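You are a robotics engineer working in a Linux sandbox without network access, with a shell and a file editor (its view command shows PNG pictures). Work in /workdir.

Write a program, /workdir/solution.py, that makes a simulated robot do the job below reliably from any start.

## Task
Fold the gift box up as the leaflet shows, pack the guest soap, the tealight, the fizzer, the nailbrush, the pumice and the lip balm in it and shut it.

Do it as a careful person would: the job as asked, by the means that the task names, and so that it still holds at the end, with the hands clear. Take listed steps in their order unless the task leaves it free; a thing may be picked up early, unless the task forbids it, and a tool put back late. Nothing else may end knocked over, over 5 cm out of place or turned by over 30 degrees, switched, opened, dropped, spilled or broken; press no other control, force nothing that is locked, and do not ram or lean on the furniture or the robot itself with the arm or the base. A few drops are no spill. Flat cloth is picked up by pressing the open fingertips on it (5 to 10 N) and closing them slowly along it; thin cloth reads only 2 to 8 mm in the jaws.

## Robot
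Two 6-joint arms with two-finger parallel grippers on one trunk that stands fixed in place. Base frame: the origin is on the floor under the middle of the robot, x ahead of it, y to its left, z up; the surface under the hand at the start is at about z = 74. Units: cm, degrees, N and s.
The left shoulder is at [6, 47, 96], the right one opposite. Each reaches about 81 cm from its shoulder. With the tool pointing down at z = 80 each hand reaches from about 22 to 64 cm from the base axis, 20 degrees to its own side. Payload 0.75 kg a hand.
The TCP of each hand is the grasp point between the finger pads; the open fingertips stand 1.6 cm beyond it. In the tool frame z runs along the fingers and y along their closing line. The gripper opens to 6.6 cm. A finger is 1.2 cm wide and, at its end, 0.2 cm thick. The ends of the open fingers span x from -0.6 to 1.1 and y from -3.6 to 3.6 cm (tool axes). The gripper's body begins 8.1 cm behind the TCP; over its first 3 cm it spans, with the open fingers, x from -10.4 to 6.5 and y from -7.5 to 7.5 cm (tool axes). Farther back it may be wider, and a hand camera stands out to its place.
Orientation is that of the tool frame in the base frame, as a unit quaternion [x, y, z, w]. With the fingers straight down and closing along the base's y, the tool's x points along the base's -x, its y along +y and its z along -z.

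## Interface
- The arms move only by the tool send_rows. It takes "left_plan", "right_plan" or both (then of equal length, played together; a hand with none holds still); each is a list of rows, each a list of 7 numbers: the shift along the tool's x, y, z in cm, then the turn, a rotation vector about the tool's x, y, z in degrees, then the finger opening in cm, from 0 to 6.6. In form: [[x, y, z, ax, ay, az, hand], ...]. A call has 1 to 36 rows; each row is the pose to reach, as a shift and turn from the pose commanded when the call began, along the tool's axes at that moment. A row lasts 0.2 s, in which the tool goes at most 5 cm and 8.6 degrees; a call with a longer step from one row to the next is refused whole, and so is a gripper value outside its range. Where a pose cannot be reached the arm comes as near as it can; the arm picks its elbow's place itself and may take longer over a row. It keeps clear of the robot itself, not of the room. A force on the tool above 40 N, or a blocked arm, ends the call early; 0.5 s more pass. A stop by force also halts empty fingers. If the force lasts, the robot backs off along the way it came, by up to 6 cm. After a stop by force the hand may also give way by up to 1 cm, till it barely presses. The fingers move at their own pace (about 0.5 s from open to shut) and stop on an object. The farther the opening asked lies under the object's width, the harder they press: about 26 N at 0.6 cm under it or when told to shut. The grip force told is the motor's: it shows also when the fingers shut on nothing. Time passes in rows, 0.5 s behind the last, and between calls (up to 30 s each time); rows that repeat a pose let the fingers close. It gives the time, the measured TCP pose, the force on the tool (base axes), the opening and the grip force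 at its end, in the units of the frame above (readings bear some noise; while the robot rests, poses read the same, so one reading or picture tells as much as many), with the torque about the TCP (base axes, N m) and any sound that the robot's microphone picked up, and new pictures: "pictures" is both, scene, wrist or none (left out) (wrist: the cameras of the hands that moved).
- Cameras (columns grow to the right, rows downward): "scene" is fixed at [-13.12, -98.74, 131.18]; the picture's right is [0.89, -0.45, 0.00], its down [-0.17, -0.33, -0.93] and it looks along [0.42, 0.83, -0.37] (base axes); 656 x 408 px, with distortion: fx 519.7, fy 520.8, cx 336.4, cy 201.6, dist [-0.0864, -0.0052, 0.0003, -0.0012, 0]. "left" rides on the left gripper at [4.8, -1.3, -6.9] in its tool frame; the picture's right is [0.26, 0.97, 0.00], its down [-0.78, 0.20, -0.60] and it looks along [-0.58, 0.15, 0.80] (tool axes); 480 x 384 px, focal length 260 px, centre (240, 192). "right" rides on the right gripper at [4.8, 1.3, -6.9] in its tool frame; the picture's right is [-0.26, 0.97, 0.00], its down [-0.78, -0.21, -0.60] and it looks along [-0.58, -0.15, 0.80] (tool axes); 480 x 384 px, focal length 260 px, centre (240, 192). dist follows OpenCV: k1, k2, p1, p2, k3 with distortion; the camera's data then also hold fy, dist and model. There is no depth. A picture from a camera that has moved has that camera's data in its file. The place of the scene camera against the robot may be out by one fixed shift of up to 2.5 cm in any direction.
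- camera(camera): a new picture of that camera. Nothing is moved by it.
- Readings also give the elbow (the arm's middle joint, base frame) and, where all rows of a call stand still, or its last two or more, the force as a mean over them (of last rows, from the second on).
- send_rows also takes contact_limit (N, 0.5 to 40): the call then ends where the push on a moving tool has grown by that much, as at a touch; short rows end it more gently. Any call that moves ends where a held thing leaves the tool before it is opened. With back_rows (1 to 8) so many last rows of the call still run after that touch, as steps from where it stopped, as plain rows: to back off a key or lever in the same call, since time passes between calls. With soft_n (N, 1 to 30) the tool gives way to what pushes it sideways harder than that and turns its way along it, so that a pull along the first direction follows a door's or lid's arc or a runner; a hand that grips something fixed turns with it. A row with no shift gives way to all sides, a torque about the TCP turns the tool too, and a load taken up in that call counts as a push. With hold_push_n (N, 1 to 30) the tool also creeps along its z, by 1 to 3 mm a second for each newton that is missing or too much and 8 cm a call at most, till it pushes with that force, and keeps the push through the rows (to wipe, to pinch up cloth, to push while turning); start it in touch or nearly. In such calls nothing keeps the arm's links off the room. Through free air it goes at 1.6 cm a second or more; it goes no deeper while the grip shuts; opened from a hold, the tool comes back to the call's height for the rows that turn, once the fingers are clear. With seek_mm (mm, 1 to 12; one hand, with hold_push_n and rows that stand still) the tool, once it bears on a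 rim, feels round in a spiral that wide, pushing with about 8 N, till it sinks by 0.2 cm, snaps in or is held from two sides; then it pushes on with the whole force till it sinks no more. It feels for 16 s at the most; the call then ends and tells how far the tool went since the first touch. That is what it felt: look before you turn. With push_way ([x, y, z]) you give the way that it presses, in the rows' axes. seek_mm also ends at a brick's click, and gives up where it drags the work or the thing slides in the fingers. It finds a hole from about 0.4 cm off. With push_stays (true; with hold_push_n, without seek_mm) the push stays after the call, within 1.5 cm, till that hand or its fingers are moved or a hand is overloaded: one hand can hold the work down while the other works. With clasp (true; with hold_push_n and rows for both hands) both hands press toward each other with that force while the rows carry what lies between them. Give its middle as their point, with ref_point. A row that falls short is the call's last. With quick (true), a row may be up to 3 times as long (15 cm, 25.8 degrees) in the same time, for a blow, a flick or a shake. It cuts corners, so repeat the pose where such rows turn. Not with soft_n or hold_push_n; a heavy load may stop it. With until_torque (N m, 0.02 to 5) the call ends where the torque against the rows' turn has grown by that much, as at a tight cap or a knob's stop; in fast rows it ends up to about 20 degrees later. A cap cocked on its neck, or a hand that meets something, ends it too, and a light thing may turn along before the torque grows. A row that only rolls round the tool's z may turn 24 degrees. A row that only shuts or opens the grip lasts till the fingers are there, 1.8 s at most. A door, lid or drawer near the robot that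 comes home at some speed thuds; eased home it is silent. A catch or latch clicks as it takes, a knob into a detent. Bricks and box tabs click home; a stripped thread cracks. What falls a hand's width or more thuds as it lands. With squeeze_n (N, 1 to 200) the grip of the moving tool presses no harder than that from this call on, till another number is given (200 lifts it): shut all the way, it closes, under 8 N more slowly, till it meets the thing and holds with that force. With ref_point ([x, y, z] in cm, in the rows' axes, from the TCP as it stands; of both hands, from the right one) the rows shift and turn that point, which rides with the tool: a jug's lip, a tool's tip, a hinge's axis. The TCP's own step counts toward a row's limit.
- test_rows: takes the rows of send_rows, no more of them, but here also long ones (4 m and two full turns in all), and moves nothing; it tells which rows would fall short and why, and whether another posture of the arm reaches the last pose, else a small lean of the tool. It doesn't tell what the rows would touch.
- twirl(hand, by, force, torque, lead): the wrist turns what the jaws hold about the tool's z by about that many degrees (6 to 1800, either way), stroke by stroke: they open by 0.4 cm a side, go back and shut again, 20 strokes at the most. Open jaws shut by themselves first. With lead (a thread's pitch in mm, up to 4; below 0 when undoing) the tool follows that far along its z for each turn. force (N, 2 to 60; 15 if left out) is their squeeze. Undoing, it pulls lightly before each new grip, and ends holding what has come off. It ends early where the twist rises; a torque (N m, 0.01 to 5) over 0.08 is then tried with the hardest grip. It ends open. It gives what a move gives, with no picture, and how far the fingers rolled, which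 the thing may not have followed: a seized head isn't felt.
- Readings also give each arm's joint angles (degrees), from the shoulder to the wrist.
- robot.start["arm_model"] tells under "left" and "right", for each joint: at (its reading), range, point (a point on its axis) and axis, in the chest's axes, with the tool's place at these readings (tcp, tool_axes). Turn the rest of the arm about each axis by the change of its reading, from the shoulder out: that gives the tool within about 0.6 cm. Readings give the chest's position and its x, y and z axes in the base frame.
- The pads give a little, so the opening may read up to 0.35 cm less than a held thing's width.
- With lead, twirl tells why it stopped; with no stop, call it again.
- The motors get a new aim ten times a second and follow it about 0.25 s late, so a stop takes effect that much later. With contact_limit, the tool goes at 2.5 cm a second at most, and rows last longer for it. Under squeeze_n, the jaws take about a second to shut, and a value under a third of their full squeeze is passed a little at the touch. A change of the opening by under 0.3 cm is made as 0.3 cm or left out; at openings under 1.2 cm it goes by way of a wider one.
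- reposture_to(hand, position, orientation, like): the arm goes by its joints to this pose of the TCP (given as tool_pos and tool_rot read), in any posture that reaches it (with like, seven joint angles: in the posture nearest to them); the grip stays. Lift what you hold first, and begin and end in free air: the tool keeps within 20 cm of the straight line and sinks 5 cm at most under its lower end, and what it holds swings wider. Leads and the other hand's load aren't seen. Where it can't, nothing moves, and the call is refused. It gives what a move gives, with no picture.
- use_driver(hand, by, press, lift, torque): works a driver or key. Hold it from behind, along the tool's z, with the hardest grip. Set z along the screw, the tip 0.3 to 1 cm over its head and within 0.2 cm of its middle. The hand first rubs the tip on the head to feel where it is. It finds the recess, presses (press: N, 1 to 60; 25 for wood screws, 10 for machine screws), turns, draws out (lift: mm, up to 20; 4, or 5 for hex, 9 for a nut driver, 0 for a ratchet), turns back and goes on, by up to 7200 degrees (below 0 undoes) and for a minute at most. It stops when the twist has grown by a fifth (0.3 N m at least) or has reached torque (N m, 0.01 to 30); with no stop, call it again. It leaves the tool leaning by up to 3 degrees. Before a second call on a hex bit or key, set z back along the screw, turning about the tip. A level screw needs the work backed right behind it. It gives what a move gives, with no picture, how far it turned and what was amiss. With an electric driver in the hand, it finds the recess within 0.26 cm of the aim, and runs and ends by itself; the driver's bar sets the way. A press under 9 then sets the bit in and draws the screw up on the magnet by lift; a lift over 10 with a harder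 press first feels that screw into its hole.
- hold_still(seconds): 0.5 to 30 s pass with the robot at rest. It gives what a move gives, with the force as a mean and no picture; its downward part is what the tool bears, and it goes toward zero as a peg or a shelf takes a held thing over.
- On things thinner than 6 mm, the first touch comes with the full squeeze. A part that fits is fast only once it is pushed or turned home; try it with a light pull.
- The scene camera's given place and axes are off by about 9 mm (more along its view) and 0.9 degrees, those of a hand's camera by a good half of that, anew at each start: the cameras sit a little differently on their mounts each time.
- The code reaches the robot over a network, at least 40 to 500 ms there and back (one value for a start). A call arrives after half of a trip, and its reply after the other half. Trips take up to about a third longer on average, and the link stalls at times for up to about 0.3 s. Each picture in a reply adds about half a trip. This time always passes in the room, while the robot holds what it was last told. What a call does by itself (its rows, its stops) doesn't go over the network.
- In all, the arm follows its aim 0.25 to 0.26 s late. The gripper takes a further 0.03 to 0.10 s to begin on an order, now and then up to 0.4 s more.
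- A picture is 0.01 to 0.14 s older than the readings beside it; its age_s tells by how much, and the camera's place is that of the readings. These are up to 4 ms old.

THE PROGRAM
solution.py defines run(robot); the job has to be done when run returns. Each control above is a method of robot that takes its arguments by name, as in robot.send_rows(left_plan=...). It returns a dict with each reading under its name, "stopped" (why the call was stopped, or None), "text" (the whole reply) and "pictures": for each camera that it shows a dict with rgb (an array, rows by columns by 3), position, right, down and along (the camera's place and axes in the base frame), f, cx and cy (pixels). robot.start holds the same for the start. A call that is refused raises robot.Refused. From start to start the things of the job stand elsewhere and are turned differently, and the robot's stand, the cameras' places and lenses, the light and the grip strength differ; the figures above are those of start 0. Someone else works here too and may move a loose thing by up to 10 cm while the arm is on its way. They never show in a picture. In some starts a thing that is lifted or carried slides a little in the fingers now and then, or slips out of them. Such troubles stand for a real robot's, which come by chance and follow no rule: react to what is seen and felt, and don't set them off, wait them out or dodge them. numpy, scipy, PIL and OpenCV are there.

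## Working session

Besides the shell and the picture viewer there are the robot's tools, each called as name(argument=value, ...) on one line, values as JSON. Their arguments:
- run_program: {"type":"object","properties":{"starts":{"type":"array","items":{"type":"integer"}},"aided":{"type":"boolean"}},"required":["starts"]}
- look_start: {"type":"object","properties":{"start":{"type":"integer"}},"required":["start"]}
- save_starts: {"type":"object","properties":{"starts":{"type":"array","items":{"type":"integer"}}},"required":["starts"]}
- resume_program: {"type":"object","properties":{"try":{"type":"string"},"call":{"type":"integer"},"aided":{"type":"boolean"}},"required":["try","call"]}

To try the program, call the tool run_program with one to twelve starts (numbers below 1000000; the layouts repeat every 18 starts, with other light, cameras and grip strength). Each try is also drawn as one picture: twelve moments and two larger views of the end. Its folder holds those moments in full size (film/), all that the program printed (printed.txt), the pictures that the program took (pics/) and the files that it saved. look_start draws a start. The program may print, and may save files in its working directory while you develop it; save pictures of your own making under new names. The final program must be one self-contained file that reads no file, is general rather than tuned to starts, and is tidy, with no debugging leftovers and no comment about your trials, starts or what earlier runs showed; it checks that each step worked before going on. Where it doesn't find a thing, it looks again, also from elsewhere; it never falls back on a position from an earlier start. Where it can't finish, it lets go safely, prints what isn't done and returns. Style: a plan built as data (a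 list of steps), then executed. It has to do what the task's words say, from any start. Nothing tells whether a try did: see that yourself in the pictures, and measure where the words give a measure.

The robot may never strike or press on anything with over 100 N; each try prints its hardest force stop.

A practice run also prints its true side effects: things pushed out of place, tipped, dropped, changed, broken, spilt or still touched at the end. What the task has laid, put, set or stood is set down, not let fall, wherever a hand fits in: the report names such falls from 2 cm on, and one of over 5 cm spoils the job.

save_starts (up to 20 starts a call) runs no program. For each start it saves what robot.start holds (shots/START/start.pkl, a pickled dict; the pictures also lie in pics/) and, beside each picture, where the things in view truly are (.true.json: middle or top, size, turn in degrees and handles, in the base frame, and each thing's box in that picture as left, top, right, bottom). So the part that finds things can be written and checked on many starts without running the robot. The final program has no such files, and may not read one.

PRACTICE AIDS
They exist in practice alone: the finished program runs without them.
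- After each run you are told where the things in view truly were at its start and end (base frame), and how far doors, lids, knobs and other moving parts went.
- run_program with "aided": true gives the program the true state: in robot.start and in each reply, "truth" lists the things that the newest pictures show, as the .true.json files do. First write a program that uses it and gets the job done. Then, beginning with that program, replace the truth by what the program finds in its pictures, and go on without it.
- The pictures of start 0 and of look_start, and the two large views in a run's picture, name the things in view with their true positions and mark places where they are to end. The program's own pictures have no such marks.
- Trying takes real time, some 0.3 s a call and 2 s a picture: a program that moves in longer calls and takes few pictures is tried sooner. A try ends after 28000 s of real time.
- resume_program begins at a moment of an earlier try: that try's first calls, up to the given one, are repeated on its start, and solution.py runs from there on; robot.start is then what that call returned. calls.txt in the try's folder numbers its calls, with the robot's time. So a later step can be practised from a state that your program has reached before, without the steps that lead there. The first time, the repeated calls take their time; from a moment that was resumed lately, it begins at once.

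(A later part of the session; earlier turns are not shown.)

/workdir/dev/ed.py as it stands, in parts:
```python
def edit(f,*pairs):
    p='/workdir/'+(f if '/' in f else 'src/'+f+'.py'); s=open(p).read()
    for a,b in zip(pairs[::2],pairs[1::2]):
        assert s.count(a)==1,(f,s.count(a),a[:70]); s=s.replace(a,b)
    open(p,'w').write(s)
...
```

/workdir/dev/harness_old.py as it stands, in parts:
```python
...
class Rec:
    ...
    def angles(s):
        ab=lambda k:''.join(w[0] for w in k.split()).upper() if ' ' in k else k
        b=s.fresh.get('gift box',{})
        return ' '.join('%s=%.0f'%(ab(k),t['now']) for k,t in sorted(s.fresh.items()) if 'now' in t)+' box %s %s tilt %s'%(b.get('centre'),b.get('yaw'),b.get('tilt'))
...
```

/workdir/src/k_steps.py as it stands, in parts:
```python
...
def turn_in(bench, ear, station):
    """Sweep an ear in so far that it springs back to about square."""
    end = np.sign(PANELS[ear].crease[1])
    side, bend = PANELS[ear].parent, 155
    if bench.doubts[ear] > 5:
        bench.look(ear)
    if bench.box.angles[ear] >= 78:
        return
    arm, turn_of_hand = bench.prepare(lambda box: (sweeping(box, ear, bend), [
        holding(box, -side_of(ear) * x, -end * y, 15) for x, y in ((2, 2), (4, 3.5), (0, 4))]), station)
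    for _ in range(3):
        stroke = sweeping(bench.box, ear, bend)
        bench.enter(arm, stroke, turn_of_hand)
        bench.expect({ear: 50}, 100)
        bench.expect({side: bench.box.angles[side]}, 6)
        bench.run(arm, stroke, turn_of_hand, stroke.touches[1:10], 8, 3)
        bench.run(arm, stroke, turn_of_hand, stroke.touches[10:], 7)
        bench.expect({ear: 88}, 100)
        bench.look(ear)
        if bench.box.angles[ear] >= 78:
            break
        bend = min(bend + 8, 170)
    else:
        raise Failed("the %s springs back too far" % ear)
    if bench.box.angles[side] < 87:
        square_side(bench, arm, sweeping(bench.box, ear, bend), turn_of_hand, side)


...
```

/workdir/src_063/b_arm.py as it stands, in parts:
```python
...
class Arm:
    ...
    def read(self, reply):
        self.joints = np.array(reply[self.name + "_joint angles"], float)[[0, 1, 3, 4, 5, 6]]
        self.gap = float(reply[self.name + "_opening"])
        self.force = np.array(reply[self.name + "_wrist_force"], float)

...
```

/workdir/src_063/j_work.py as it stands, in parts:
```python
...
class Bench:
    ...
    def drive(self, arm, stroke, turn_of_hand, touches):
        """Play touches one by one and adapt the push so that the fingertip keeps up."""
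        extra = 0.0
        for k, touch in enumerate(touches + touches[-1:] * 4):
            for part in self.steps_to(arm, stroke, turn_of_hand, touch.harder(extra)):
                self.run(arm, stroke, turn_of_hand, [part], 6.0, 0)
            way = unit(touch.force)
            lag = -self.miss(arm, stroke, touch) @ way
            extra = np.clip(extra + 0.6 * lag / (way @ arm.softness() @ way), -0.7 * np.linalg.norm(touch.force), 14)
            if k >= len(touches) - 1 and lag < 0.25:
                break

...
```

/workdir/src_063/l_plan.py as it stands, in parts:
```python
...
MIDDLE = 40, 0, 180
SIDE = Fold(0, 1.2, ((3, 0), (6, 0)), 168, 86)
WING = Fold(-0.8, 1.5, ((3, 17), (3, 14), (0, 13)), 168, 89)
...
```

```bash
cd /workdir && cat > /tmp/e2.py <<'EOF'
exec(open('dev/ed.py').read())
edit('src/k_steps.py','if bench.box.angles[side] < 87:','if bench.box.angles[side] < 89:')
edit('src/l_plan.py','168, 86)','168, 88)')
edit('src/j_work.py','touches[-1:] * 4','touches[-1:] * 7')
EOF
python /tmp/e2.py; grep -h '##\|!!' runs/063_start33/log.txt | grep -v "left the tool" | cut -c1-200; dev/lg.sh 063_start33 205 295 170
```

```text
156 402 !!  ['heard: click, click']
222 584 !! stopped in row 12 (left hand): the force on the tool passed its limit at 40 N (the reading []
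222 584 ## Trying to fold the flap of the lid: stopped in row 12 (left hand): the force on the tool passed its limit at 40 N (the readings are from after the stop); the commanded pose is now the measu
249 659 !! stopped in row 4 (left hand): the force on the tool passed its limit at 40 N (the readings []
249 659 ## Trying to fold the flap of the lid: stopped in row 4 (left hand): the force on the tool passed its limit at 40 N (the readings are from after the stop); the commanded pose is now the measur
290 762 !!  ["right hand out of reach, approached as far as the arm can: row 10 (row 10: the arm would meet the robot's body; short by 0.1 cm and 3.0 degrees)"]
290 762 ## Trying to fold the near wing of the lid: a hand fell short of its path.
419 1115 ## Trying to pack the lip balm: the lip balm is not in the fingers.
205 542 miss [0.6 -0.64 -0.17] F [-11 -1 0]
206 543 miss [0.46 -0.51 -0.2 ] F [-4 -1 7]
207 544 miss [0.25 -0.4 -0.17] F [-4 -2 12]
209 549 glance r* #56 [(1.0)] LW=91~2 err [0.1 0 -0.3] | LLW=90
209 549 == step 8 fold the flap of the lid
211 555 shift [41.2 2.7 179.6] -> [40 7.5 180 ]
212 562 glance l #57 [(0.98)] err [0.1 0.2 -0.6] | BAD WT 89/80 IW 89/99 LFE 85/90
219 574 glance l* #58 [(0.94)] err [0 0.1 0.1] | BAD WT 89/80 IW 89/99 LFE 85/90
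220 578 glance l #59 [(0.89)] err [-0 0 0.3] | RLW=1
222 584 !! stopped in row 12 (left hand): the force on the tool passed its limit at 40 N (the reading []
222 584 ## Trying to fold the flap of the lid: stopped in row 12 (left hand): the force on the tool passed its limit at 40 N (the readings are from after the stop); the c
228 594 glance l* #60 [(0.95)] err [0 0.1 0.2] | BAD WT 89/80 IW 89/99 LFE 85/90
229 598 glance l #61 [(0.98)] err [0 0 0.1] | 
233 607 glance r #62 [(1.0)] err [0.2 -0 0.3] | BAD IW 89/99
233 607 prepared right q [34 29 97 11 55 28] hold [53 56 72 21 32 79]
234 610 miss [0.25 0.02 0.16] F [2 1 15]
235 613 miss [0.41 -0.05 0.08] F [1 11 -6]
236 618 miss [0.38 0.39 -0.14] F [3 14 -8]
238 625 glance r* #63 [(0.95)] flap=-0~3 err [0.2 0.1 0.1] | BAD IW 89/99
240 631 miss [0.32 0.01 -0.03] F [3 3 12]
241 634 miss [0.47 0.05 0.06] F [-1 10 -4]
242 638 miss [0.39 0.51 -0.19] F [2 14 -7]
244 645 glance r* #64 [(0.96)] flap=3~5 err [0.2 0 0.3] | 
246 650 miss [0.36 0.09 0.06] F [2 2 15]
247 653 miss [0.55 -0.05 0.06] F [3 12 -4]
248 657 miss [0.53 0.55 -0.3 ] F [5 16 -8]
249 659 !! stopped in row 4 (left hand): the force on the tool passed its limit at 40 N (the readings []
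249 659 ## Trying to fold the flap of the lid: stopped in row 4 (left hand): the force on the tool passed its limit at 40 N (the readings are from after the stop); the co
256 674 glance l* #65 [(0.97)] flap=2~5 err [0.1 0.2 0.4] | BAD WT 89/80 IW 89/99
257 677 glance l #66 [(0.99)] flap=-2~2 err [0.1 0 0.3] | 
261 688 glance r #67 [(0.98)] err [0.1 0 -0.5] | 
261 688 prepared right q [51 21 127 -86 28 -48] hold [54 59 67 19 34 143]
262 691 miss [0.02 0.1 0.31] F [16 8 27]
263 692 miss [0.1 0.16 -0.04] F [13 7 20]
264 696 miss [0.22 -0 0.04] F [3 10 2]
265 700 miss [0.23 0.09 0.05] F [4 14 -2]
267 706 glance r* #68 [(0.95)] flap=11~3 err [0.2 0.1 0.4] | LF=12
271 715 miss [0.42 -1.3 0.48] F [1 10 6]
272 716 miss [0.44 -1.17 0.35] F [5 8 7]
273 717 miss [0.38 -0.92 0.2 ] F [4 6 7]
274 718 miss [0.26 -0.64 0.13] F [6 7 7]
275 719 miss [0.21 -0.34 0.09] F [3 8 5]
277 726 glance r* #69 [(0.97)] flap=71~2 err [0.2 0.1 -0.6] | LF=70 BAD IW 89/99
277 726 == step 9 fold the near wing of the lid
280 733 glance l #70 [(0.97)] err [0 0 0.2] | BAD WT 89/80
284 744 glance r #71 [(0.93)] err [0 -0 0.4] | BAD IW 89/99
284 744 prepared right q [44 20 129 96 25 44] hold [56 62 65 7 22 147]
285 747 miss [0.17 0.04 0.35] F [7 16 27]
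286 749 miss [0.14 0.23 0.01] F [4 13 23]
287 752 miss [-0.22 0.34 0.04] F [7 -1 -6]
288 756 miss [-2.51 0.82 0.83] F [2 2 -6]
289 759 glance r #72 [(0.93)] RW=4~5 err [0.1 -0.1 -0.2] | RLW=4 BAD IW 89/99
290 762 !! ["right hand out of reach, approached as far as the arm can: row 10 (row 10: the arm would meet the robot's body; short by 0.1 cm and 3.0 degrees)"]
290 762 ## Trying to fold the near wing of the lid: a hand fell short of its path.
291 767 REFUSED reposture_to it found no way there; nothing moved
295 777 glance r* #73 [(0.95)] RW=4~2 err [0.1 0.1 -0.3] | BAD WT 89/80 IW 89/99
295 777 shift [40.3 7.2 180.6] -> [40 12.5 200 ]
```

```bash
cd /workdir && cat src/a_geom.py src/b_arm.py src/c_hands.py; sed -n 80,200p src/d_box.py
```

```text
from contextlib import suppress
from functools import cache, cached_property
from itertools import product, zip_longest
from typing import Callable, NamedTuple

import numpy as np
import cv2
from scipy.ndimage import map_coordinates, median_filter
from scipy.spatial.distance import cdist
from scipy.spatial.transform import Rotation

TABLE = 74.0
UP = np.array([0.0, 0.0, 1.0])


class Failed(Exception):
    """A step could not be done."""


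# ---------------------------------------------------------------- geometry

def vec(*parts):
    return np.array(parts, float)


def unit(v):
    v = np.asarray(v, float)
    return v / np.linalg.norm(v)


def cos(angle):
    return np.cos(np.radians(angle))


def sin(angle):
    return np.sin(np.radians(angle))


def heading(v):
    return float(np.degrees(np.arctan2(v[1], v[0])))


def wrap(angle):
    return (angle + 180.0) % 360.0 - 180.0


def rot_x(a):
    c, s = cos(a), sin(a)
    return np.array([[1, 0, 0], [0, c, -s], [0, s, c]])


def rot_y(a):
    c, s = cos(a), sin(a)
    return np.array([[c, 0, s], [0, 1, 0], [-s, 0, c]])


def rot_z(a):
    c, s = cos(a), sin(a)
    return np.array([[c, -s, 0], [s, c, 0], [0, 0, 1]])


def turn(v):
    """The matrix of a rotation vector in degrees."""
    x, y, z = v
    angle = (x * x + y * y + z * z) ** 0.5
    if angle < 1e-9:
        return np.eye(3)
    k = np.array([[0, -z, y], [z, 0, -x], [-y, x, 0]]) / angle
    return np.eye(3) + sin(angle) * k + (1 - cos(angle)) * (k @ k)


def turn_vector(rot):
    return Rotation.from_matrix(rot).as_rotvec(degrees=True)


def tool_axes(along, back):
    """The tool's axes from the way its fingers point and the side that its camera is on."""
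    z = unit(along)
    x = unit(back - z * (back @ z))
    return np.column_stack([x, np.cross(z, x), z])


def leaning(azimuth, lean, roll):
    """Fingers that point down but for a lean toward an azimuth; at no roll the camera is under them."""
    return rot_z(azimuth) @ rot_y(180 - lean) @ rot_z(roll)


def solve(residuals, guess, mean, spread, noise, reach, rounds=3):
    """Gauss-Newton with a prior, in which residuals beyond reach count less. Gives values and covariance."""
    x = np.array(guess, float)
    for _ in range(rounds):
        r = residuals(x)
        jac = np.column_stack([(residuals(x + step) - r) / 1e-3 for step in np.diag(spread * 1e-3)])
        weight = 1 / (1 + (r / reach) ** 2) / noise ** 2
        normal = jac.T @ (jac * weight[:, None]) + np.eye(len(x))
        x = x - spread * np.linalg.solve(normal, jac.T @ (weight * r) + (x - mean) / spread)
    return x, np.linalg.inv(normal) * np.outer(spread, spread)


# ---------------------------------------------------------------- the arms

UPPER_ARM = vec(6, 0, 30)
FOREARM = 30.0
WRIST_TO_TCP = 20.0
TIP = vec(0.4, 0, 1.6)
WIDE_OPEN = 6.6
JOINT_RANGE = np.array([[-170, 170], [-100, 68], [19, 172], [-168, 168], [10, 120], [-168, 168]])
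JOINT_FRICTION = vec(0.27, 0.74, 0.48, 0.25, 0.13, 0.35)
JOINT_SAG = vec(0, 1.6, 0.53, 0.48, 0.3, 0)
JOINT_GIVE = vec(0.85, 0.25, 0.15, 0.5, 0.25, 1.0)
# Joint offsets, shift and tilt of the shoulder, shift and turn of the camera on its mount.
CALIBRATION_SPREAD = vec(1.5, 1.5, 1.5, 4, 3, 4, 0.8, 0.8, 0.8, 0.5, 0.5, 0.5, 0.5, 0.6, 0.4, 0.4, 0.4)


class Arm:
    """An arm's kinematics, its calibration and what it was last told. Poses are those of the fingertips."""

    def __init__(self, name, reply):
        self.name = name
        self.sign = 1 if name == "right" else -1
        self.shoulder = vec(6, -47 * self.sign, 96)
        self.calibration = np.zeros(len(CALIBRATION_SPREAD))
        self.opening = WIDE_OPEN
        self.steady = False
        self.read(reply)
        self.take_up()

    def read(self, reply):
        self.joints = np.array(reply[self.name + "_joint angles"], float)[[0, 1, 3, 4, 5, 6]]
        self.gap = float(reply[self.name + "_opening"])
        self.force = np.array(reply[self.name + "_wrist_force"], float)

    def take_up(self):
        """Go on from the readings, where the command is not known."""
        self.aim = self.joints.copy()
        self.drag = np.zeros(6)
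        self.command = self.nominal(self.joints - self.sag(self.joints))[:2]
        self.known = False

    def nominal(self, q):
        """TCP, tool axes, elbow and wrist of the ideal arm."""
        upper = rot_z(self.sign * q[0]) @ rot_y(q[1])
        elbow = self.shoulder + upper @ UPPER_ARM
        fore = upper @ rot_y(q[2])
        wrist = elbow + FOREARM * fore[:, 2]
        rot = fore @ rot_z(self.sign * q[3]) @ rot_y(q[4]) @ rot_z(self.sign * q[5])
        return wrist + WRIST_TO_TCP * rot[:, 2], rot, elbow, wrist

    def pose(self, q=None, calibration=None):
        """Where the fingertips truly are at these readings."""
        c = self.calibration if calibration is None else calibration
        tcp, rot, _, _ = self.nominal((self.joints if q is None else q) + c[:6])
        tilt = turn((c[9], c[10], 0))
        return self.shoulder + c[6:9] + tilt @ (tcp + rot @ TIP - self.shoulder), tilt @ rot

    @property
    def goal(self):
        return self.pose(self.aim)

    def mount(self, calibration=None):
        """The camera's place and axes, from the fingertips."""
        c = self.calibration if calibration is None else calibration
        s = self.sign
        axes = np.array([[-0.2565 * s, -0.775, -0.5775], [0.9665, -0.2058 * s, -0.1531 * s], [0, -0.5975, 0.8019]])
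        return vec(4.8, 1.3 * s, -6.9) - TIP + c[11:14], turn(c[14:17]) @ axes

    def camera(self, q, calibration=None):
        tip, rot = self.pose(q, calibration)
        place, axes = self.mount(calibration)
        return tip + rot @ place, rot @ axes

    def reach(self, tips, rots):
        """The readings at which the fingertips have these poses, and how far inside its range each lies."""
        c = self.calibration
        tilt = turn((c[9], c[10], 0))
        rots = tilt.T @ np.asarray(rots)
        wrist = (np.asarray(tips) - self.shoulder - c[6:9]) @ tilt - rots @ (TIP + WRIST_TO_TCP * UP)
        upper = np.linalg.norm(UPPER_ARM)
        crank = np.arctan2(UPPER_ARM[0], UPPER_ARM[2])
        stretch = (np.sum(wrist ** 2, -1) - upper ** 2 - FOREARM ** 2) / (2 * upper * FOREARM)
        bend = np.arccos(np.clip(stretch, -1, 1))
        azimuth = np.arctan2(wrist[..., 1], wrist[..., 0])
        rise = (np.arctan2(np.hypot(wrist[..., 0], wrist[..., 1]), wrist[..., 2])
                - np.arctan2(FOREARM * np.sin(bend), upper + FOREARM * np.cos(bend)))
        ca, sa, cp, sp = np.cos(azimuth), np.sin(azimuth), np.cos(rise + bend), np.sin(rise + bend)
        fore = np.stack([np.stack([ca * cp, sa * cp, -sp], -1), np.stack([-sa, ca, 0 * ca], -1),
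                         np.stack([ca * sp, sa * sp, cp], -1)], -2)
        m = fore @ rots
        q = np.degrees(np.stack([self.sign * azimuth, rise - crank, bend + crank,
                                 self.sign * np.arctan2(m[..., 1, 2], m[..., 0, 2]),
                                 np.arccos(np.clip(m[..., 2, 2], -1, 1)),
                                 self.sign * np.arctan2(m[..., 2, 1], -m[..., 2, 0])], -1)) - c[:6]
        margin = np.minimum(q - JOINT_RANGE[:, 0], JOINT_RANGE[:, 1] - q).min(-1)
        return q, margin - 100 * np.maximum(stretch - 1, 0)

    def sag(self, q):
        """How far the weight of the arm turns each joint past its command."""
        _, rot, elbow, wrist = self.nominal(q)
        base = rot_z(self.sign * q[0])
        fore = base @ rot_y(q[1] + q[2])
        hand = 9 * rot[:, 2]

        def moment(axis, lever):
            return lever[0] * axis[1] - lever[1] * axis[0]

        beyond_elbow = 1.3 * (wrist - elbow) + 0.9 * hand
        return JOINT_SAG * vec(0, moment(base[:, 1], 2.1 * (elbow - self.shoulder) + beyond_elbow) / 100,
                               moment(base[:, 1], beyond_elbow) / 50,
                               self.sign * moment(fore[:, 2], hand) / 9,
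                               moment((fore @ rot_z(self.sign * q[3]))[:, 1], hand) / 9, 0)

    def pressing(self, tip, rot, force):
        """The pose to aim at so that the soft arm bears on what it touches here with this force."""
        q = self.reach(tip, rot)[0]
        return self.pose(q + self.give(q) @ force)

    def give(self, q):
        """How far each joint yields to a newton along each axis at the fingertips."""
        levers = np.array([self.pose(q + step)[0] for step in 0.01 * np.eye(6)]) - self.pose(q)[0]
        return JOINT_GIVE[:, None] * levers / np.radians(0.01) / 100

    def softness(self):
        """How far the fingertips now yield to a newton along each axis."""
        return np.column_stack([self.pose(self.joints + step)[0] - self.pose()[0] for step in self.give(self.joints).T])

    def order(self, q):
        """Aim at these readings: the command makes up for sag and for friction the way each joint turns."""
        if not self.steady:
            self.drag = np.clip(self.drag + (q - self.aim) / (0.3 * JOINT_FRICTION), -1, 1)
        self.aim = q
        self.command = self.nominal(q - self.sag(q) + JOINT_FRICTION * self.drag)[:2]
        return self.command


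HAND_CORNERS = np.array([(x, y, z) for x, y in ((-10.8, 2.5), (-10.8, -2.5), (6.1, 2.5), (6.1, -2.5), (-2, 7.5), (2, 7.5),
                                                (-2, -7.5), (2, -7.5)) for z in (-9.7, -13)] + [(0, 3.5, 0), (0, -3.5, 0)])


def between(a, b, count):
    """Poses from just after a up to b, along a straight line."""
    spin = turn_vector(a[1].T @ b[1])
    return [(a[0] + (b[0] - a[0]) * t, a[1] @ turn(spin * t)) for t in np.arange(1, count + 1) / count]


class Hands:
    """Plays paths of both arms as rows and keeps the last reply."""

    def __init__(self, robot):
        self.robot = robot
        self.reply = robot.start
        self.clicks = 0
        self.left, self.right = self.arms = [Arm(name, robot.start) for name in ("left", "right")]

    def other(self, arm):
        return self.left if arm is self.right else self.right

    def take(self, reply):
        self.reply = reply
        self.clicks += reply["text"].count("click")
        for arm in self.arms:
            arm.read(reply)

    def anchor(self, arm):
        """Make the arm's command known by giving it outright; where that is refused, it waits for freer air."""
        if arm.known:
            return
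        tcp, rot = arm.order(arm.aim)
        like = np.insert(arm.aim, 2, 0)
        with suppress(self.robot.Refused):
            self.take(self.robot.reposture_to(hand=arm.name, position=tcp.tolist(), like=like.tolist(),
                                              orientation=Rotation.from_matrix(rot).as_quat().tolist()))
            arm.known = True

    def line(self, arm, poses, speed, start=None):
        """Rows (readings, opening) through poses (tip, axes[, opening]) at a speed in cm a second."""
        rows = []
        last, opening = (arm.goal, arm.opening) if start is None else (arm.pose(start[0]), start[1])
        for pose in poses:
            count = int(np.ceil(max(np.linalg.norm(pose[0] - last[0]) / min(0.2 * speed, 2.5),
                                    np.linalg.norm(turn_vector(last[1].T @ pose[1])) / 5, 1) - 1e-6))
            steps = between(last, pose, count)
            q, margin = arm.reach([s[0] for s in steps], [s[1] for s in steps])
            if margin.min() < -4:
                raise Failed("the %s arm can't reach %s" % (arm.name, np.round(pose[0], 1)))
            openings = np.linspace(opening, pose[2] if len(pose) > 2 else opening, count + 1)[1:]
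            rows += zip(q, openings)
            last, opening = pose, openings[-1]
        return rows

    def swing(self, arm, q, opening, start=None, above=TABLE + 7):
        """Rows that take the joints evenly to these readings, with the shoulder raised to stay above a height."""
        begin = arm.aim if start is None else start[0]

        def lowest(joints):
            tip, rot = arm.pose(joints)
            return tip[2] + (HAND_CORNERS @ rot[2]).min()

        def course(t, lift):
            return begin + (q - begin) * t - vec(0, lift * np.sin(np.pi * t), 0, 0, 0, 0)

        times = np.linspace(0, 1, 9)
        above = min(above, lowest(begin), lowest(q)) - 0.1
        lift = next((k for k in range(0, 30, 2) if all(lowest(course(t, k)) > above for t in times)), 30)
        poses = [arm.nominal(course(t, lift))[:2] for t in times]
        pace = max(max(np.linalg.norm(b[0] - a[0]) / 4.5, np.linalg.norm(turn_vector(a[1].T @ b[1])) / 13)
                   for a, b in zip(poses, poses[1:]))
        count = int(np.ceil(max(8 * pace, np.abs(q - begin).max() / 14, 1)))
        return [(course(t, lift), opening) for t in np.arange(1, count + 1) / count]

    def follow(self, arm, course, opening):
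        """Rows along a course of joint readings, as few as the pace allows."""
        poses = [arm.nominal(q)[:2] for q in course]
        pace = max(max(np.linalg.norm(b[0] - a[0]) / 4.5, np.linalg.norm(turn_vector(a[1].T @ b[1])) / 13)
                   for a, b in zip(poses, poses[1:]))
        count = int(np.ceil(max((len(course) - 1) * pace, np.abs(course[-1] - course[0]).max() / 14, 1)))
        times, known = np.arange(1, count + 1) / count, np.linspace(0, 1, len(course))
        return [(np.array([np.interp(t, known, joint) for joint in np.transpose(course)]), opening) for t in times]

    def play(self, plans, rest=0, **options):
        """Play the rows of one or both arms together; rest adds still rows. Says whether all were played."""
        plans = {arm: rows for arm, rows in plans.items() if rows}
        if not plans:
            return True
        length = max(map(len, plans.values())) + rest
        plans = {arm: rows + rows[-1:] * (length - len(rows)) for arm, rows in plans.items()}
        pictures = options.pop("pictures", None)
        for first in range(0, length, 36):
            call = dict(options)
            if pictures and first + 36 >= length:
                call["pictures"] = pictures
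            for arm, rows in plans.items():
                last = tcp, rot = arm.command
                call[arm.name + "_plan"] = plan = []
                for q, opening in rows[first:first + 36]:
                    now = arm.order(q)
                    if (np.linalg.norm(now[0] - last[0]) > 4.9
                            or np.linalg.norm(turn_vector(last[1].T @ now[1])) > 8.4):
                        call["quick"] = True
                    plan.append([*map(float, rot.T @ (now[0] - tcp)), *map(float, turn_vector(rot.T @ now[1])),
                                 float(np.clip(opening, 0, WIDE_OPEN))])
                    last, arm.opening = now, opening
            self.take(self.robot.send_rows(**call))
            if self.reply["stopped"] or "out of reach" in self.reply["text"]:
                for arm in self.arms if self.reply["stopped"] else plans:
                    arm.take_up()
                return False
        return True

    def move(self, arm, poses, speed=8.0, **options):
        return self.play({arm: self.line(arm, poses, speed)}, **options)

    def view(self, arm):
        """What the arm's camera sees now."""
        picture = self.reply.get("pictures", {}).get(arm.name)
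        if picture is None:
            picture = self.robot.camera(camera=arm.name)["pictures"][arm.name]
        return View(picture, arm)

    def point(self, x, y, z=0.0):
        return self.carried["base"][0] + self.way(x, y, z)

    def way(self, x, y, z=0.0):
        return self.carried["base"][1] @ (x, y, z)

    def carry(self, name):
        """The shift and turn that take a panel's points on the flat blank to where they are now."""
        if name not in self.carried:
            panel = PANELS[name]
            shift, rot = self.carry(panel.parent)
            bend = turn(self.angles[name] * vec(panel.axes[1, 0], -panel.axes[0, 0], 0))
            self.carried[name] = shift + rot @ (panel.crease - bend @ panel.crease), rot @ bend
        return self.carried[name]

    def frame(self, name):
        """The middle of a panel's crease, and its axes: out from the crease, along it, and off its inner face."""
        shift, rot = self.carry(name)
        return shift + rot @ PANELS[name].crease, rot @ PANELS[name].axes

    def on(self, name, out, along=0.0, off=0.0):
        crease, axes = self.frame(name)
        return crease + axes @ (out, along, off)

    def corners(self, name):
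        shift, rot = self.carry(name)
        return shift + PANELS[name].corners @ rot.T

    def blocks(self, without=()):
        """The panels as blocks: middle, axes and half size."""
        return [(self.on(name, panel.length / 2), self.frame(name)[1], vec(panel.length / 2, panel.half, CARD / 2))
                for name, panel in PANELS.items() if name not in without and "tab" not in name]


# ---------------------------------------------------------------- the hands' shape and what is in their way

ROBOT_BODY = [(vec(0, 0, 76), np.eye(3), vec(19.7, 70, 9)), (vec(0, 0, 100), np.eye(3), vec(12, 35, 40))]


def finger_points(opening):
    """Points on the edges of the fingers, from the middle of the fingertips, and the room that each wants."""
    points = [(x, side * (opening / 2 + y), -d, 0.09 * d - 0.12)
              for side in (1, -1) for d in (0, 0.6, 1.2, 1.9, 2.7, 3.6, 4.6, 5.7, 7)
              for x in (-0.47 - 0.35 * d, 0.47 + 0.21 * d) for y in (0, min(0.26 + 0.41 * d, 2.2))]
    return np.array(points)


def hand_balls(opening):
    """Balls that fill the hand: middle and radius. The first eight are the fingers."""
    fingers = [(-0.07 * d, side * (opening / 2 + 0.6 * r), -d, r) for d, r in ((1, 0.8), (3, 1.4), (5.5, 2), (8, 2.2))
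               for side in (1, -1)]
    rail = [(-0.4, y, -11.2, 2.3) for y in (-5.6, -2.8, 0, 2.8, 5.6)]
    return np.array(fingers + rail + [(-8.4, 0, -11, 3), (-4.5, 0, -12.5, 2.5), (4.4, 0, -9.3, 2.6),
                                      (0, 0, -14.5, 3.7), (0, 0, -18, 3.5), (0, 0, -21.6, 3.5)])


def placed(shape, tips, rots):
    """A shape's points at one or many poses of the fingertips."""
    return np.asarray(tips)[..., None, :] + shape[:, :3] @ np.swapaxes(rots, -1, -2)


def distance(points, blocks):
    """How far each point is from the nearest block."""
    flat = points.reshape(-1, 3)
    nearest = np.full(len(flat), np.inf)
    for middle, axes, half in blocks:
        x, y, z = np.abs(axes.T @ flat.T - (middle @ axes)[:, None]) - half[:, None]
        outside = np.sqrt(np.maximum(x, 0) ** 2 + np.maximum(y, 0) ** 2 + np.maximum(z, 0) ** 2)
        nearest = np.minimum(nearest, outside + np.minimum(np.maximum(np.maximum(x, y), z), 0))
    return nearest.reshape(points.shape[:-1])


def room(tips, rots, opening, blocks, for_fingers=None):
    """The room that the hand has at each pose: that of its fingers beyond what they want, and that of its body."""
    fingers, body = finger_points(opening), hand_balls(opening)[8:]
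    points, balls = placed(fingers, tips, rots), placed(body, tips, rots)
    fine = np.minimum(distance(points, blocks if for_fingers is None else for_fingers), points[..., 2] - TABLE)
    rough = np.minimum(distance(balls, blocks + ROBOT_BODY), balls[..., 2] - TABLE)
    return (fine - fingers[:, 3]).min(-1), (rough - body[:, 3]).min(-1)


def apart(tips, rots, opening, other):
    """The gap between a hand at each pose and the other arm's hand as it stands."""
    mine, theirs = hand_balls(opening), hand_balls(other.opening)
    gaps = cdist(placed(mine, tips, rots).reshape(-1, 3), placed(theirs, *other.pose())) - theirs[:, 3]
    return (gaps.min(1).reshape(len(tips), -1) - mine[:, 3]).min(1)
```

```bash
cd /workdir && cat src/e_view.py src/f_track.py
```

```text
# ---------------------------------------------------------------- pictures

GRID_CORNER = vec(-10, -75)
GRID_SIZE = 130, 150


class View:
    """A picture with its camera, and which of its pixels are card and which are robot."""

    def __init__(self, picture, arm=None):
        self.arm = arm
        self.rgb = np.asarray(picture["rgb"])
        self.focal = vec(picture["f"], picture.get("fy", picture["f"]))
        self.centre = vec(picture["cx"], picture["cy"])
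        self.dist = picture.get("dist")
        colour = self.rgb.astype(np.float32)
        self.chroma = (colour[..., 1] + colour[..., 2]) / 2 - colour[..., 0]
        self.value = colour.max(2)
        self.teal = np.clip(2 * self.chroma / (self.value + 8), 0, 1)
        self.card = self.teal > 0.5
        dark = cv2.morphologyEx(((self.value < 78) & ~self.card).astype(np.uint8), cv2.MORPH_OPEN, np.ones((7, 7)))
        if arm is None:
            self.camera = (np.array(picture["position"], float),
                           np.column_stack([picture[k] for k in ("right", "down", "along")]))
        else:
            self.joints = arm.joints.copy()
            self.camera = arm.camera(self.joints)
            parts = np.split(finger_points(arm.gap)[:, :3], 2)
            for side, finger in zip((1, -1), parts):
                finger[:, 1] -= 0.11 * side * finger[:, 2]
            if arm.gap > arm.opening + 2:
                parts.append(vec(*product((-3, 3), (-arm.gap / 2, arm.gap / 2), (-2, 1))))
            for part in parts:
                hull = cv2.convexHull(np.clip(self.project(part, arm.mount()), -9999, 9999).astype(np.int32))
                cv2.fillConvexPoly(dark, hull, 1)
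        self.hidden = (cv2.dilate(dark, np.ones((7, 7))) > 0).astype(np.float32)
        self.evidence = np.where(self.card, np.float32(1), self.hidden - 1)

    @cached_property
    def cuts(self):
        """How much each pixel speaks for a cut edge of card, which shows as a thin brown line with dark flutes."""
        red, _, blue = np.log(cv2.GaussianBlur(self.rgb.astype(np.float32), (0, 0), 0.6) + 10).transpose(2, 0, 1)
        brown = cv2.morphologyEx(red - blue, cv2.MORPH_TOPHAT, np.ones((7, 7))) / 0.3 - 0.3
        fluted = cv2.morphologyEx(red, cv2.MORPH_BLACKHAT, np.ones((7, 7))) / 0.5 - 0.3
        line = np.clip(np.maximum(brown, 0) + np.maximum(fluted, 0), 0, 1) * (red - blue > 0.05)
        return (5 * cv2.GaussianBlur(line, (0, 0), 1) - 0.5 - self.teal) * (1 - self.hidden)

    def project(self, points, camera=None):
        place, axes = camera or self.camera
        local = (points - place) @ axes
        flat = local[..., :2] / np.maximum(local[..., 2:], 1e-2)
        if self.dist is not None:
            r2 = np.minimum(np.sum(flat ** 2, -1, keepdims=True), 1.5)
            flat = flat * (1 + self.dist[0] * r2 + self.dist[1] * r2 ** 2)
        return self.centre + self.focal * flat

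    def rays(self, pixels, camera=None):
        flat = (pixels - self.centre) / self.focal
        return np.concatenate([flat, np.ones(flat.shape[:-1] + (1,))], -1) @ (camera or self.camera)[1].T

    def lookup(self, image, pixels, outside=0.0):
        return map_coordinates(np.asarray(image, np.float32), [pixels[..., 1] - 0.5, pixels[..., 0] - 0.5],
                               order=1, cval=outside)

    def fitness(self, point):
        """How well the picture shows what lies round a point: in full, from near and from above."""
        pixels = self.project(point + vec(*product((-2.5, 0, 2.5), (-2.5, 0, 2.5), (1,))))
        way = self.camera[0] - point
        return np.mean(self.lookup(self.hidden, pixels, 1.0) < 0.1) ** 3 * way[2] ** 2 / np.linalg.norm(way) ** 3

    def across(self, points, outward, along, camera=None):
        """The pixels of edge points and the picture's directions square to the edge and out of it."""
        pixels = self.project(points, camera)
        tangent = self.project(points + 0.02 * along, camera) - pixels
        normal = np.column_stack([tangent[:, 1], -tangent[:, 0]])
        normal /= np.linalg.norm(normal, axis=1, keepdims=True) + 1e-9
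        side = np.sum(normal * (self.project(points + 0.02 * outward, camera) - pixels), 1)
        return pixels, normal * np.where(side < 0, -1, 1)[:, None]

    def card_edges(self, pixels, normals, window):
        """Where the card ends along each normal, nearest to the pixel: which were found, and their offsets."""
        steps = np.arange(-window - 3, window + 3.01, 0.5)
        ray = pixels[:, None] + normals[:, None] * steps[None, :, None]
        card = self.lookup(self.card, ray) >= 0.5
        free = self.lookup(self.hidden, ray, 1.0) < 0.1
        edge = card[:, 6:-7] & ~card[:, 7:-6] & card[:, :-13] & ~card[:, 12:-1] & free[:, 12:-1] & free[:, 7:-6]
        nearest = np.where(edge, np.abs(steps[6:-7]), 1e3).argmin(1)
        profile = np.take_along_axis(self.lookup(self.chroma, ray), nearest[:, None] + np.arange(13), 1)
        share = np.clip(profile / np.maximum(profile[:, :2].mean(1, keepdims=True), 1), 0, 1)
        return edge.any(1), steps[nearest] - 0.25 + 0.5 * share.sum(1)

    def card_map(self):
        """The table from above, a cell a centimetre: 1 where the view shows card, -1 where it shows none."""
        x, y = np.meshgrid(*(np.arange(n) for n in GRID_SIZE), indexing="ij")
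        pixels = self.project(np.dstack([x + GRID_CORNER[0], y + GRID_CORNER[1], np.full(x.shape, TABLE)]))
        return self.lookup(self.evidence, pixels)


def match_box(evidence, box, eye, shift, spin):
    """The place, within a shift and a spin of its own, where the box as seen from an eye best covers a card map."""
    best = -np.inf, None
    for angle in box.place[2] + np.arange(-spin, spin + 0.1, 3):
        mask = np.zeros((65, 65), np.uint8)
        turned = box.at((*box.place[:2], angle))
        for name in PANELS:
            sight = turned.corners(name) - eye
            shadow = eye + sight * (TABLE - eye[2]) / np.minimum(sight[:, 2:], -1)
            cells = (shadow[:, :2] - box.place[:2] + 32)[:, ::-1]
            cv2.fillConvexPoly(mask, np.round(cells * 16).astype(np.int32), 255, cv2.LINE_AA, 4)
        score = cv2.matchTemplate(evidence, cv2.erode(mask, np.ones((2, 2))) / np.float32(255), cv2.TM_CCORR)
        x, y = np.meshgrid(*(np.arange(n) + 31.5 + c for n, c in zip(score.shape, GRID_CORNER)), indexing="ij")
        away = np.hypot(x - box.place[0], y - box.place[1]) / shift
        score = np.where(away > 1, -np.inf, score - 4 * away ** 2 - 4 * ((angle - box.place[2]) / spin) ** 2)
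        k = np.unravel_index(score.argmax(), score.shape)
        if score[k] > best[0]:
            best = score[k], vec(x[k], y[k], wrap(angle))
    return best[1]


LOOKS = np.array([leaning(azimuth, lean, roll) for lean in (8, 22, 36, 50) for azimuth in range(0, 360, 30)
                  for roll in range(-180, 180, 20)])


def in_sight(places, axes, targets):
    """Which targets a hand's camera at each of some poses sees past its open fingers."""
    local = (targets - places[:, None]) @ axes
    u, v = np.moveaxis(local[..., :2] / np.maximum(local[..., 2:], 1e-2), -1, 0)
    return (np.abs(u) < 0.85) & (v > -0.68) & (v < np.where(np.abs(u) < 0.25, 0.6, -0.28))


def vantages(arm, other, targets, blocks, ranges):
    """Free postures from which an arm's camera looks down at some targets, its places, and the targets it sees."""
    place, axes = arm.mount()
    sight = np.concatenate([LOOKS @ axes @ unit((0, v, 1)) for v in (-0.45, 0.0)])
    steep = sight[:, 2] < -0.8
    rots = np.concatenate([np.concatenate([LOOKS, LOOKS])[steep]] * len(ranges))
    eyes = np.concatenate([targets.mean(0) - sight[steep] * reach for reach in ranges])
    tips = eyes - rots @ place
    q, margin = arm.reach(tips, rots)
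    fit = np.flatnonzero((margin > 8) & (np.abs(q[:, 3]) < 80))
    if len(fit):
        fit = fit[np.min([*room(tips[fit], rots[fit], WIDE_OPEN, blocks),
                          apart(tips[fit], rots[fit], WIDE_OPEN, other) - 1], 0) > 3]
    seen = in_sight(eyes[fit], rots[fit] @ axes, targets)
    ways = targets - eyes[fit, None]
    balls = hand_balls(other.opening)
    for middle, radius in zip(placed(balls, *other.pose()), balls[:, 3]):
        offset = (middle - eyes[fit])[:, None]
        share = np.clip(np.sum(offset * ways, -1) / np.sum(ways ** 2, -1), 0, 1)
        seen &= np.linalg.norm(offset - share[..., None] * ways, axis=-1) > radius + 0.5
    return q[fit], eyes[fit], seen


# ---------------------------------------------------------------- following the box in pictures

def is_cut(name, a, b):
    """Whether a panel's edge between two corners is a cut and no crease."""
    creases = [other.crease for other in PANELS.values() if other.parent == name] + [PANELS[name].crease]
    return not any(np.linalg.norm(np.cross(c - a, unit(b - a))) < 0.01 and np.linalg.norm(c - (a + b) / 2) < 1
                   for c in creases)


def edge_samples():
    """Points on the edges of both faces of each panel, the ways out and along there, the panel's number, and
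    whether the edge is a cut."""
    samples = [(a + (b - a) * t + face * UP, normal, unit(b - a), (k, is_cut(name, a, b), 0))
               for k, (name, panel) in enumerate(PANELS.items()) for a, b, normal in panel.edges()
               for count in [int(np.linalg.norm(b - a) / 0.6)] for t in (np.arange(count) + 0.5) / max(count, 1)
               for face in (CARD / 2, -CARD / 2)]
    points, outward, along, kind = np.array(samples).transpose(1, 0, 2)
    return points, outward, along, kind[:, 0].astype(int), kind[:, 1] > 0


def panel_planes():
    """Nine planes round each panel: their normals, a point on each, and whether it is a cut edge."""
    planes = []
    for name, panel in PANELS.items():
        own = [(normal, a, is_cut(name, a, b)) for a, b, normal in panel.edges()]
        own += [(face * UP, panel.crease + face * UP * CARD / 2, False) for face in (1, -1)]
        planes.append(own + own[-1:] * (9 - len(own)))
    return [np.array([[plane[k] for plane in own] for own in planes]) for k in range(3)]


EDGE_POINTS, EDGE_OUTWARD, EDGE_ALONG, EDGE_OWNER, EDGE_CUT = edge_samples()
PLANE_NORMALS, PLANE_POINTS, PLANE_CUT = panel_planes()
STATES = [[rolled(wall, fold) for wall in range(0, 71, 5) for fold in range(0, 141, 10)] + [rolled(89, 179)],
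          [{"back wall": wall, "lid": lid} for wall in range(0, 91, 3) for lid in range(-4, 97, 4)],
          *([{name: angle} for angle in range(-60 if "ear" in name else 0, 125, 2)]
            for name in PANELS if name.endswith(("side", "ear", "wing", "flap")))]


def edges_of(names):
    return np.flatnonzero(np.isin(EDGE_OWNER, [list(PANELS).index(name) for name in names]))


def edge_points(box, chosen):
    """Some edge samples in the base frame, and their panels' turns."""
    shifts, rots = (np.array(part)[EDGE_OWNER[chosen]] for part in zip(*map(box.carry, PANELS)))
    return shifts + np.einsum("nij,nj->ni", rots, EDGE_POINTS[chosen]), rots


def shoot(box, eye, rays):
    """How many of its lengths each ray goes till it meets the box, and whether it meets a printed face."""
    shifts, rots = map(np.array, zip(*map(box.carry, PANELS)))
    normals = np.einsum("pij,pkj->kpi", rots, PLANE_NORMALS)
    ahead = np.sum(normals * (shifts + np.einsum("pij,pkj->kpi", rots, PLANE_POINTS) - eye), -1)
    rate = normals @ rays.T
    meet = ahead[..., None] / np.where(np.abs(rate) < 1e-9, 1e-9, rate)
    entering = np.where(rate < 0, meet, -np.inf)
    enter = entering.max(0)
    depth = np.where((enter < np.where(rate < 0, np.inf, meet).min(0)) & (enter > 0), enter, np.inf)
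    first = depth.argmin(0)
    plane = entering[:, first, np.arange(len(rays))].argmax(0)
    return depth.min(0), np.isfinite(depth.min(0)) & ~PLANE_CUT[first, plane]


def outline(view, box, chosen, camera):
    """Those edge samples at which the picture should show a printed face end: numbers, pixels and ways out."""
    points, rots = edge_points(box, chosen)
    outward, along = (np.einsum("nij,nj->ni", rots, ways[chosen]) for ways in (EDGE_OUTWARD, EDGE_ALONG))
    pixels, normals = view.across(points, outward, along, camera)
    keep = np.all([view.lookup(view.hidden, pixels + k * normals, 1.0) < 0.1 for k in (-3, 3)], 0)
    keep[keep] = shoot(box, camera[0], points[keep] - camera[0])[0] > 0.995
    chosen, pixels, normals = chosen[keep], pixels[keep], normals[keep]
    inner, outer = (shoot(box, camera[0], view.rays(pixels + k * normals, camera))[1] for k in (-0.7, 0.7))
    keep = inner != outer
    return chosen[keep], pixels[keep], (normals * np.where(inner, 1, -1)[:, None])[keep]


def face_ends(view, pixels, normals, window):
    """How sharply a printed face ends near each pixel, and how far along the normal."""
    steps = np.arange(-window - 1.5, window + 1.51, 0.5)
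    ray = pixels[:, None] + normals[:, None] * steps[None, :, None]
    level = np.mean([view.lookup(view.teal, ray + k * (normals[:, None, ::-1] * (1, -1))) for k in (-2, 0, 2)], 0)
    fall = (level[:, :-4] - level[:, 4:]) * (view.lookup(view.hidden, ray[:, 2:-2], 1.0) < 0.1)
    peak = 1 + (np.minimum(fall, 0.45) + 0.05 * fall - 0.15 * np.abs(steps[2:-2]) / window)[:, 1:-1].argmax(1)
    near = np.clip(peak[:, None] + np.arange(-3, 4), 0, fall.shape[1] - 1)
    weight = np.maximum(np.take_along_axis(fall, near, 1), 1e-3) ** 2
    return np.sqrt(weight.max(1)), np.sum(weight * steps[2 + near], 1) / weight.sum(1)


def agreement(view, box, shown, moving):
    """How well a picture bears out the area that some panels cover and the cut edges of the moving ones, in pixels."""
    mask = np.zeros(view.card.shape, np.uint8)
    for name in shown:
        corners = np.clip(view.project(box.corners(name)) - 0.5, -2000, 2000)
        cv2.fillConvexPoly(mask, np.round(corners * 8).astype(np.int32), 1, cv2.LINE_8, 3)
    chosen = edges_of(moving)[::2]
    chosen = chosen[EDGE_CUT[chosen]]
    points, rots = edge_points(box, chosen)
    points, sight = points - rots[:, :, 2] * CARD / 2, view.camera[0] - points
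    facing = np.einsum("nij,nj,ni->n", rots, EDGE_OUTWARD[chosen], sight) / np.linalg.norm(sight, axis=1) ** 3
    areas = 0.6 * CARD * view.focal[0] ** 2 * np.maximum(facing, 0)
    areas *= shoot(box, view.camera[0], points - view.camera[0])[0] > 0.995
    return np.sum(view.evidence[mask > 0]) + areas @ view.lookup(view.cuts, view.project(points))


def scan(view, box, doubts, states):
    """Of some states of a few creases, the one within their doubts that a picture bears out best by far, or none."""
    creases = list(states[0])
    lost = {name for crease, doubt in doubts.items() if doubt > 12 and crease not in creases for name in family(crease)}
    shown = [name for name in PANELS if name not in lost]
    moving = [name for name in family(creases[0]) if name not in lost]
    states = [state for state in states if all(abs(state[name] - box.angles[name]) <= doubts[name] + 2 for name in creases)]
    if not (moving and states):
        return {}
    boxes = [box.bent(state) for state in states]
    scores = np.array([agreement(view, bent, shown, moving) for bent in boxes])
    ends = np.array([[bent.on(name, PANELS[name].length) for name in creases] for bent in boxes])
    rivals = np.linalg.norm(ends - ends[scores.argmax()], axis=-1).max(1) > 1.1 * len(creases)
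    return states[scores.argmax()] if scores.max() > scores[rivals].max(initial=-np.inf) + 30 else {}


def refine(view, box, doubts, shift, windows):
    """Fit the place and the creases that are in doubt by a few degrees to a picture.
    Gives the box, the doubts that are left and the share of its outline that fits."""
    lost = {name for crease, doubt in doubts.items() if doubt > 12 for name in family(crease)}
    free = [name for name, doubt in doubts.items() if doubt > 0 and name not in lost]
    chosen = edges_of([name for name in PANELS if name not in lost])
    pivot = box.point(0, 0)

    def state(x):
        tilt = turn((x[4], x[5], 0))
        return (Box(x[:3], box.angles | dict(zip(free, x[6:]))),
                (pivot + tilt @ (view.camera[0] - pivot) + x[3] * UP, tilt @ view.camera[1]))

    x = mean = vec(*box.place, 0, 0, 0, *(box.angles[name] for name in free))
    spread = vec(shift, shift, 3 * shift, 0.2, 0.5, 0.5, *(doubts[name] for name in free))
    for window in windows:
        seen, pixels, normals = outline(view, state(x)[0], chosen, state(x)[1])
        sharp, offset = face_ends(view, pixels, normals, window)
        found = sharp > 0.25
        if found.sum() < 12:
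            return box, doubts, 0.0
        target = (pixels + normals * offset[:, None])[found]

        def miss(values):
            now, camera = state(values)
            return np.sum((view.project(edge_points(now, seen[found])[0], camera) - target) * normals[found], 1)

        x, covariance = solve(miss, x, mean, spread, 2.5, max(window / 4, 1), 2)
    left = dict(zip(free, np.sqrt(np.diag(covariance))[6:]))
    return state(x)[0], doubts | left, np.sum(np.abs(miss(x)) < 1.3) / max(len(seen), 30)


def track(view, box, doubts, shift):
    """Fit the box to a picture, from a place that may be out by a shift and creases that are in doubt.
    Gives the box, the doubts that are left and the share of its outline that fits."""
    box, doubts = refine(view, box, doubts, shift, (18, 12, 7, 4))[0], dict(doubts)
    for states in STATES:
        if max(doubts[name] for name in states[0]) > 12:
            angles = scan(view, box, doubts, states)
            box, doubts = box.bent(angles), doubts | dict.fromkeys(angles, 4.5)
    return refine(view, box, doubts, shift, (8, 5, 3, 3))
```

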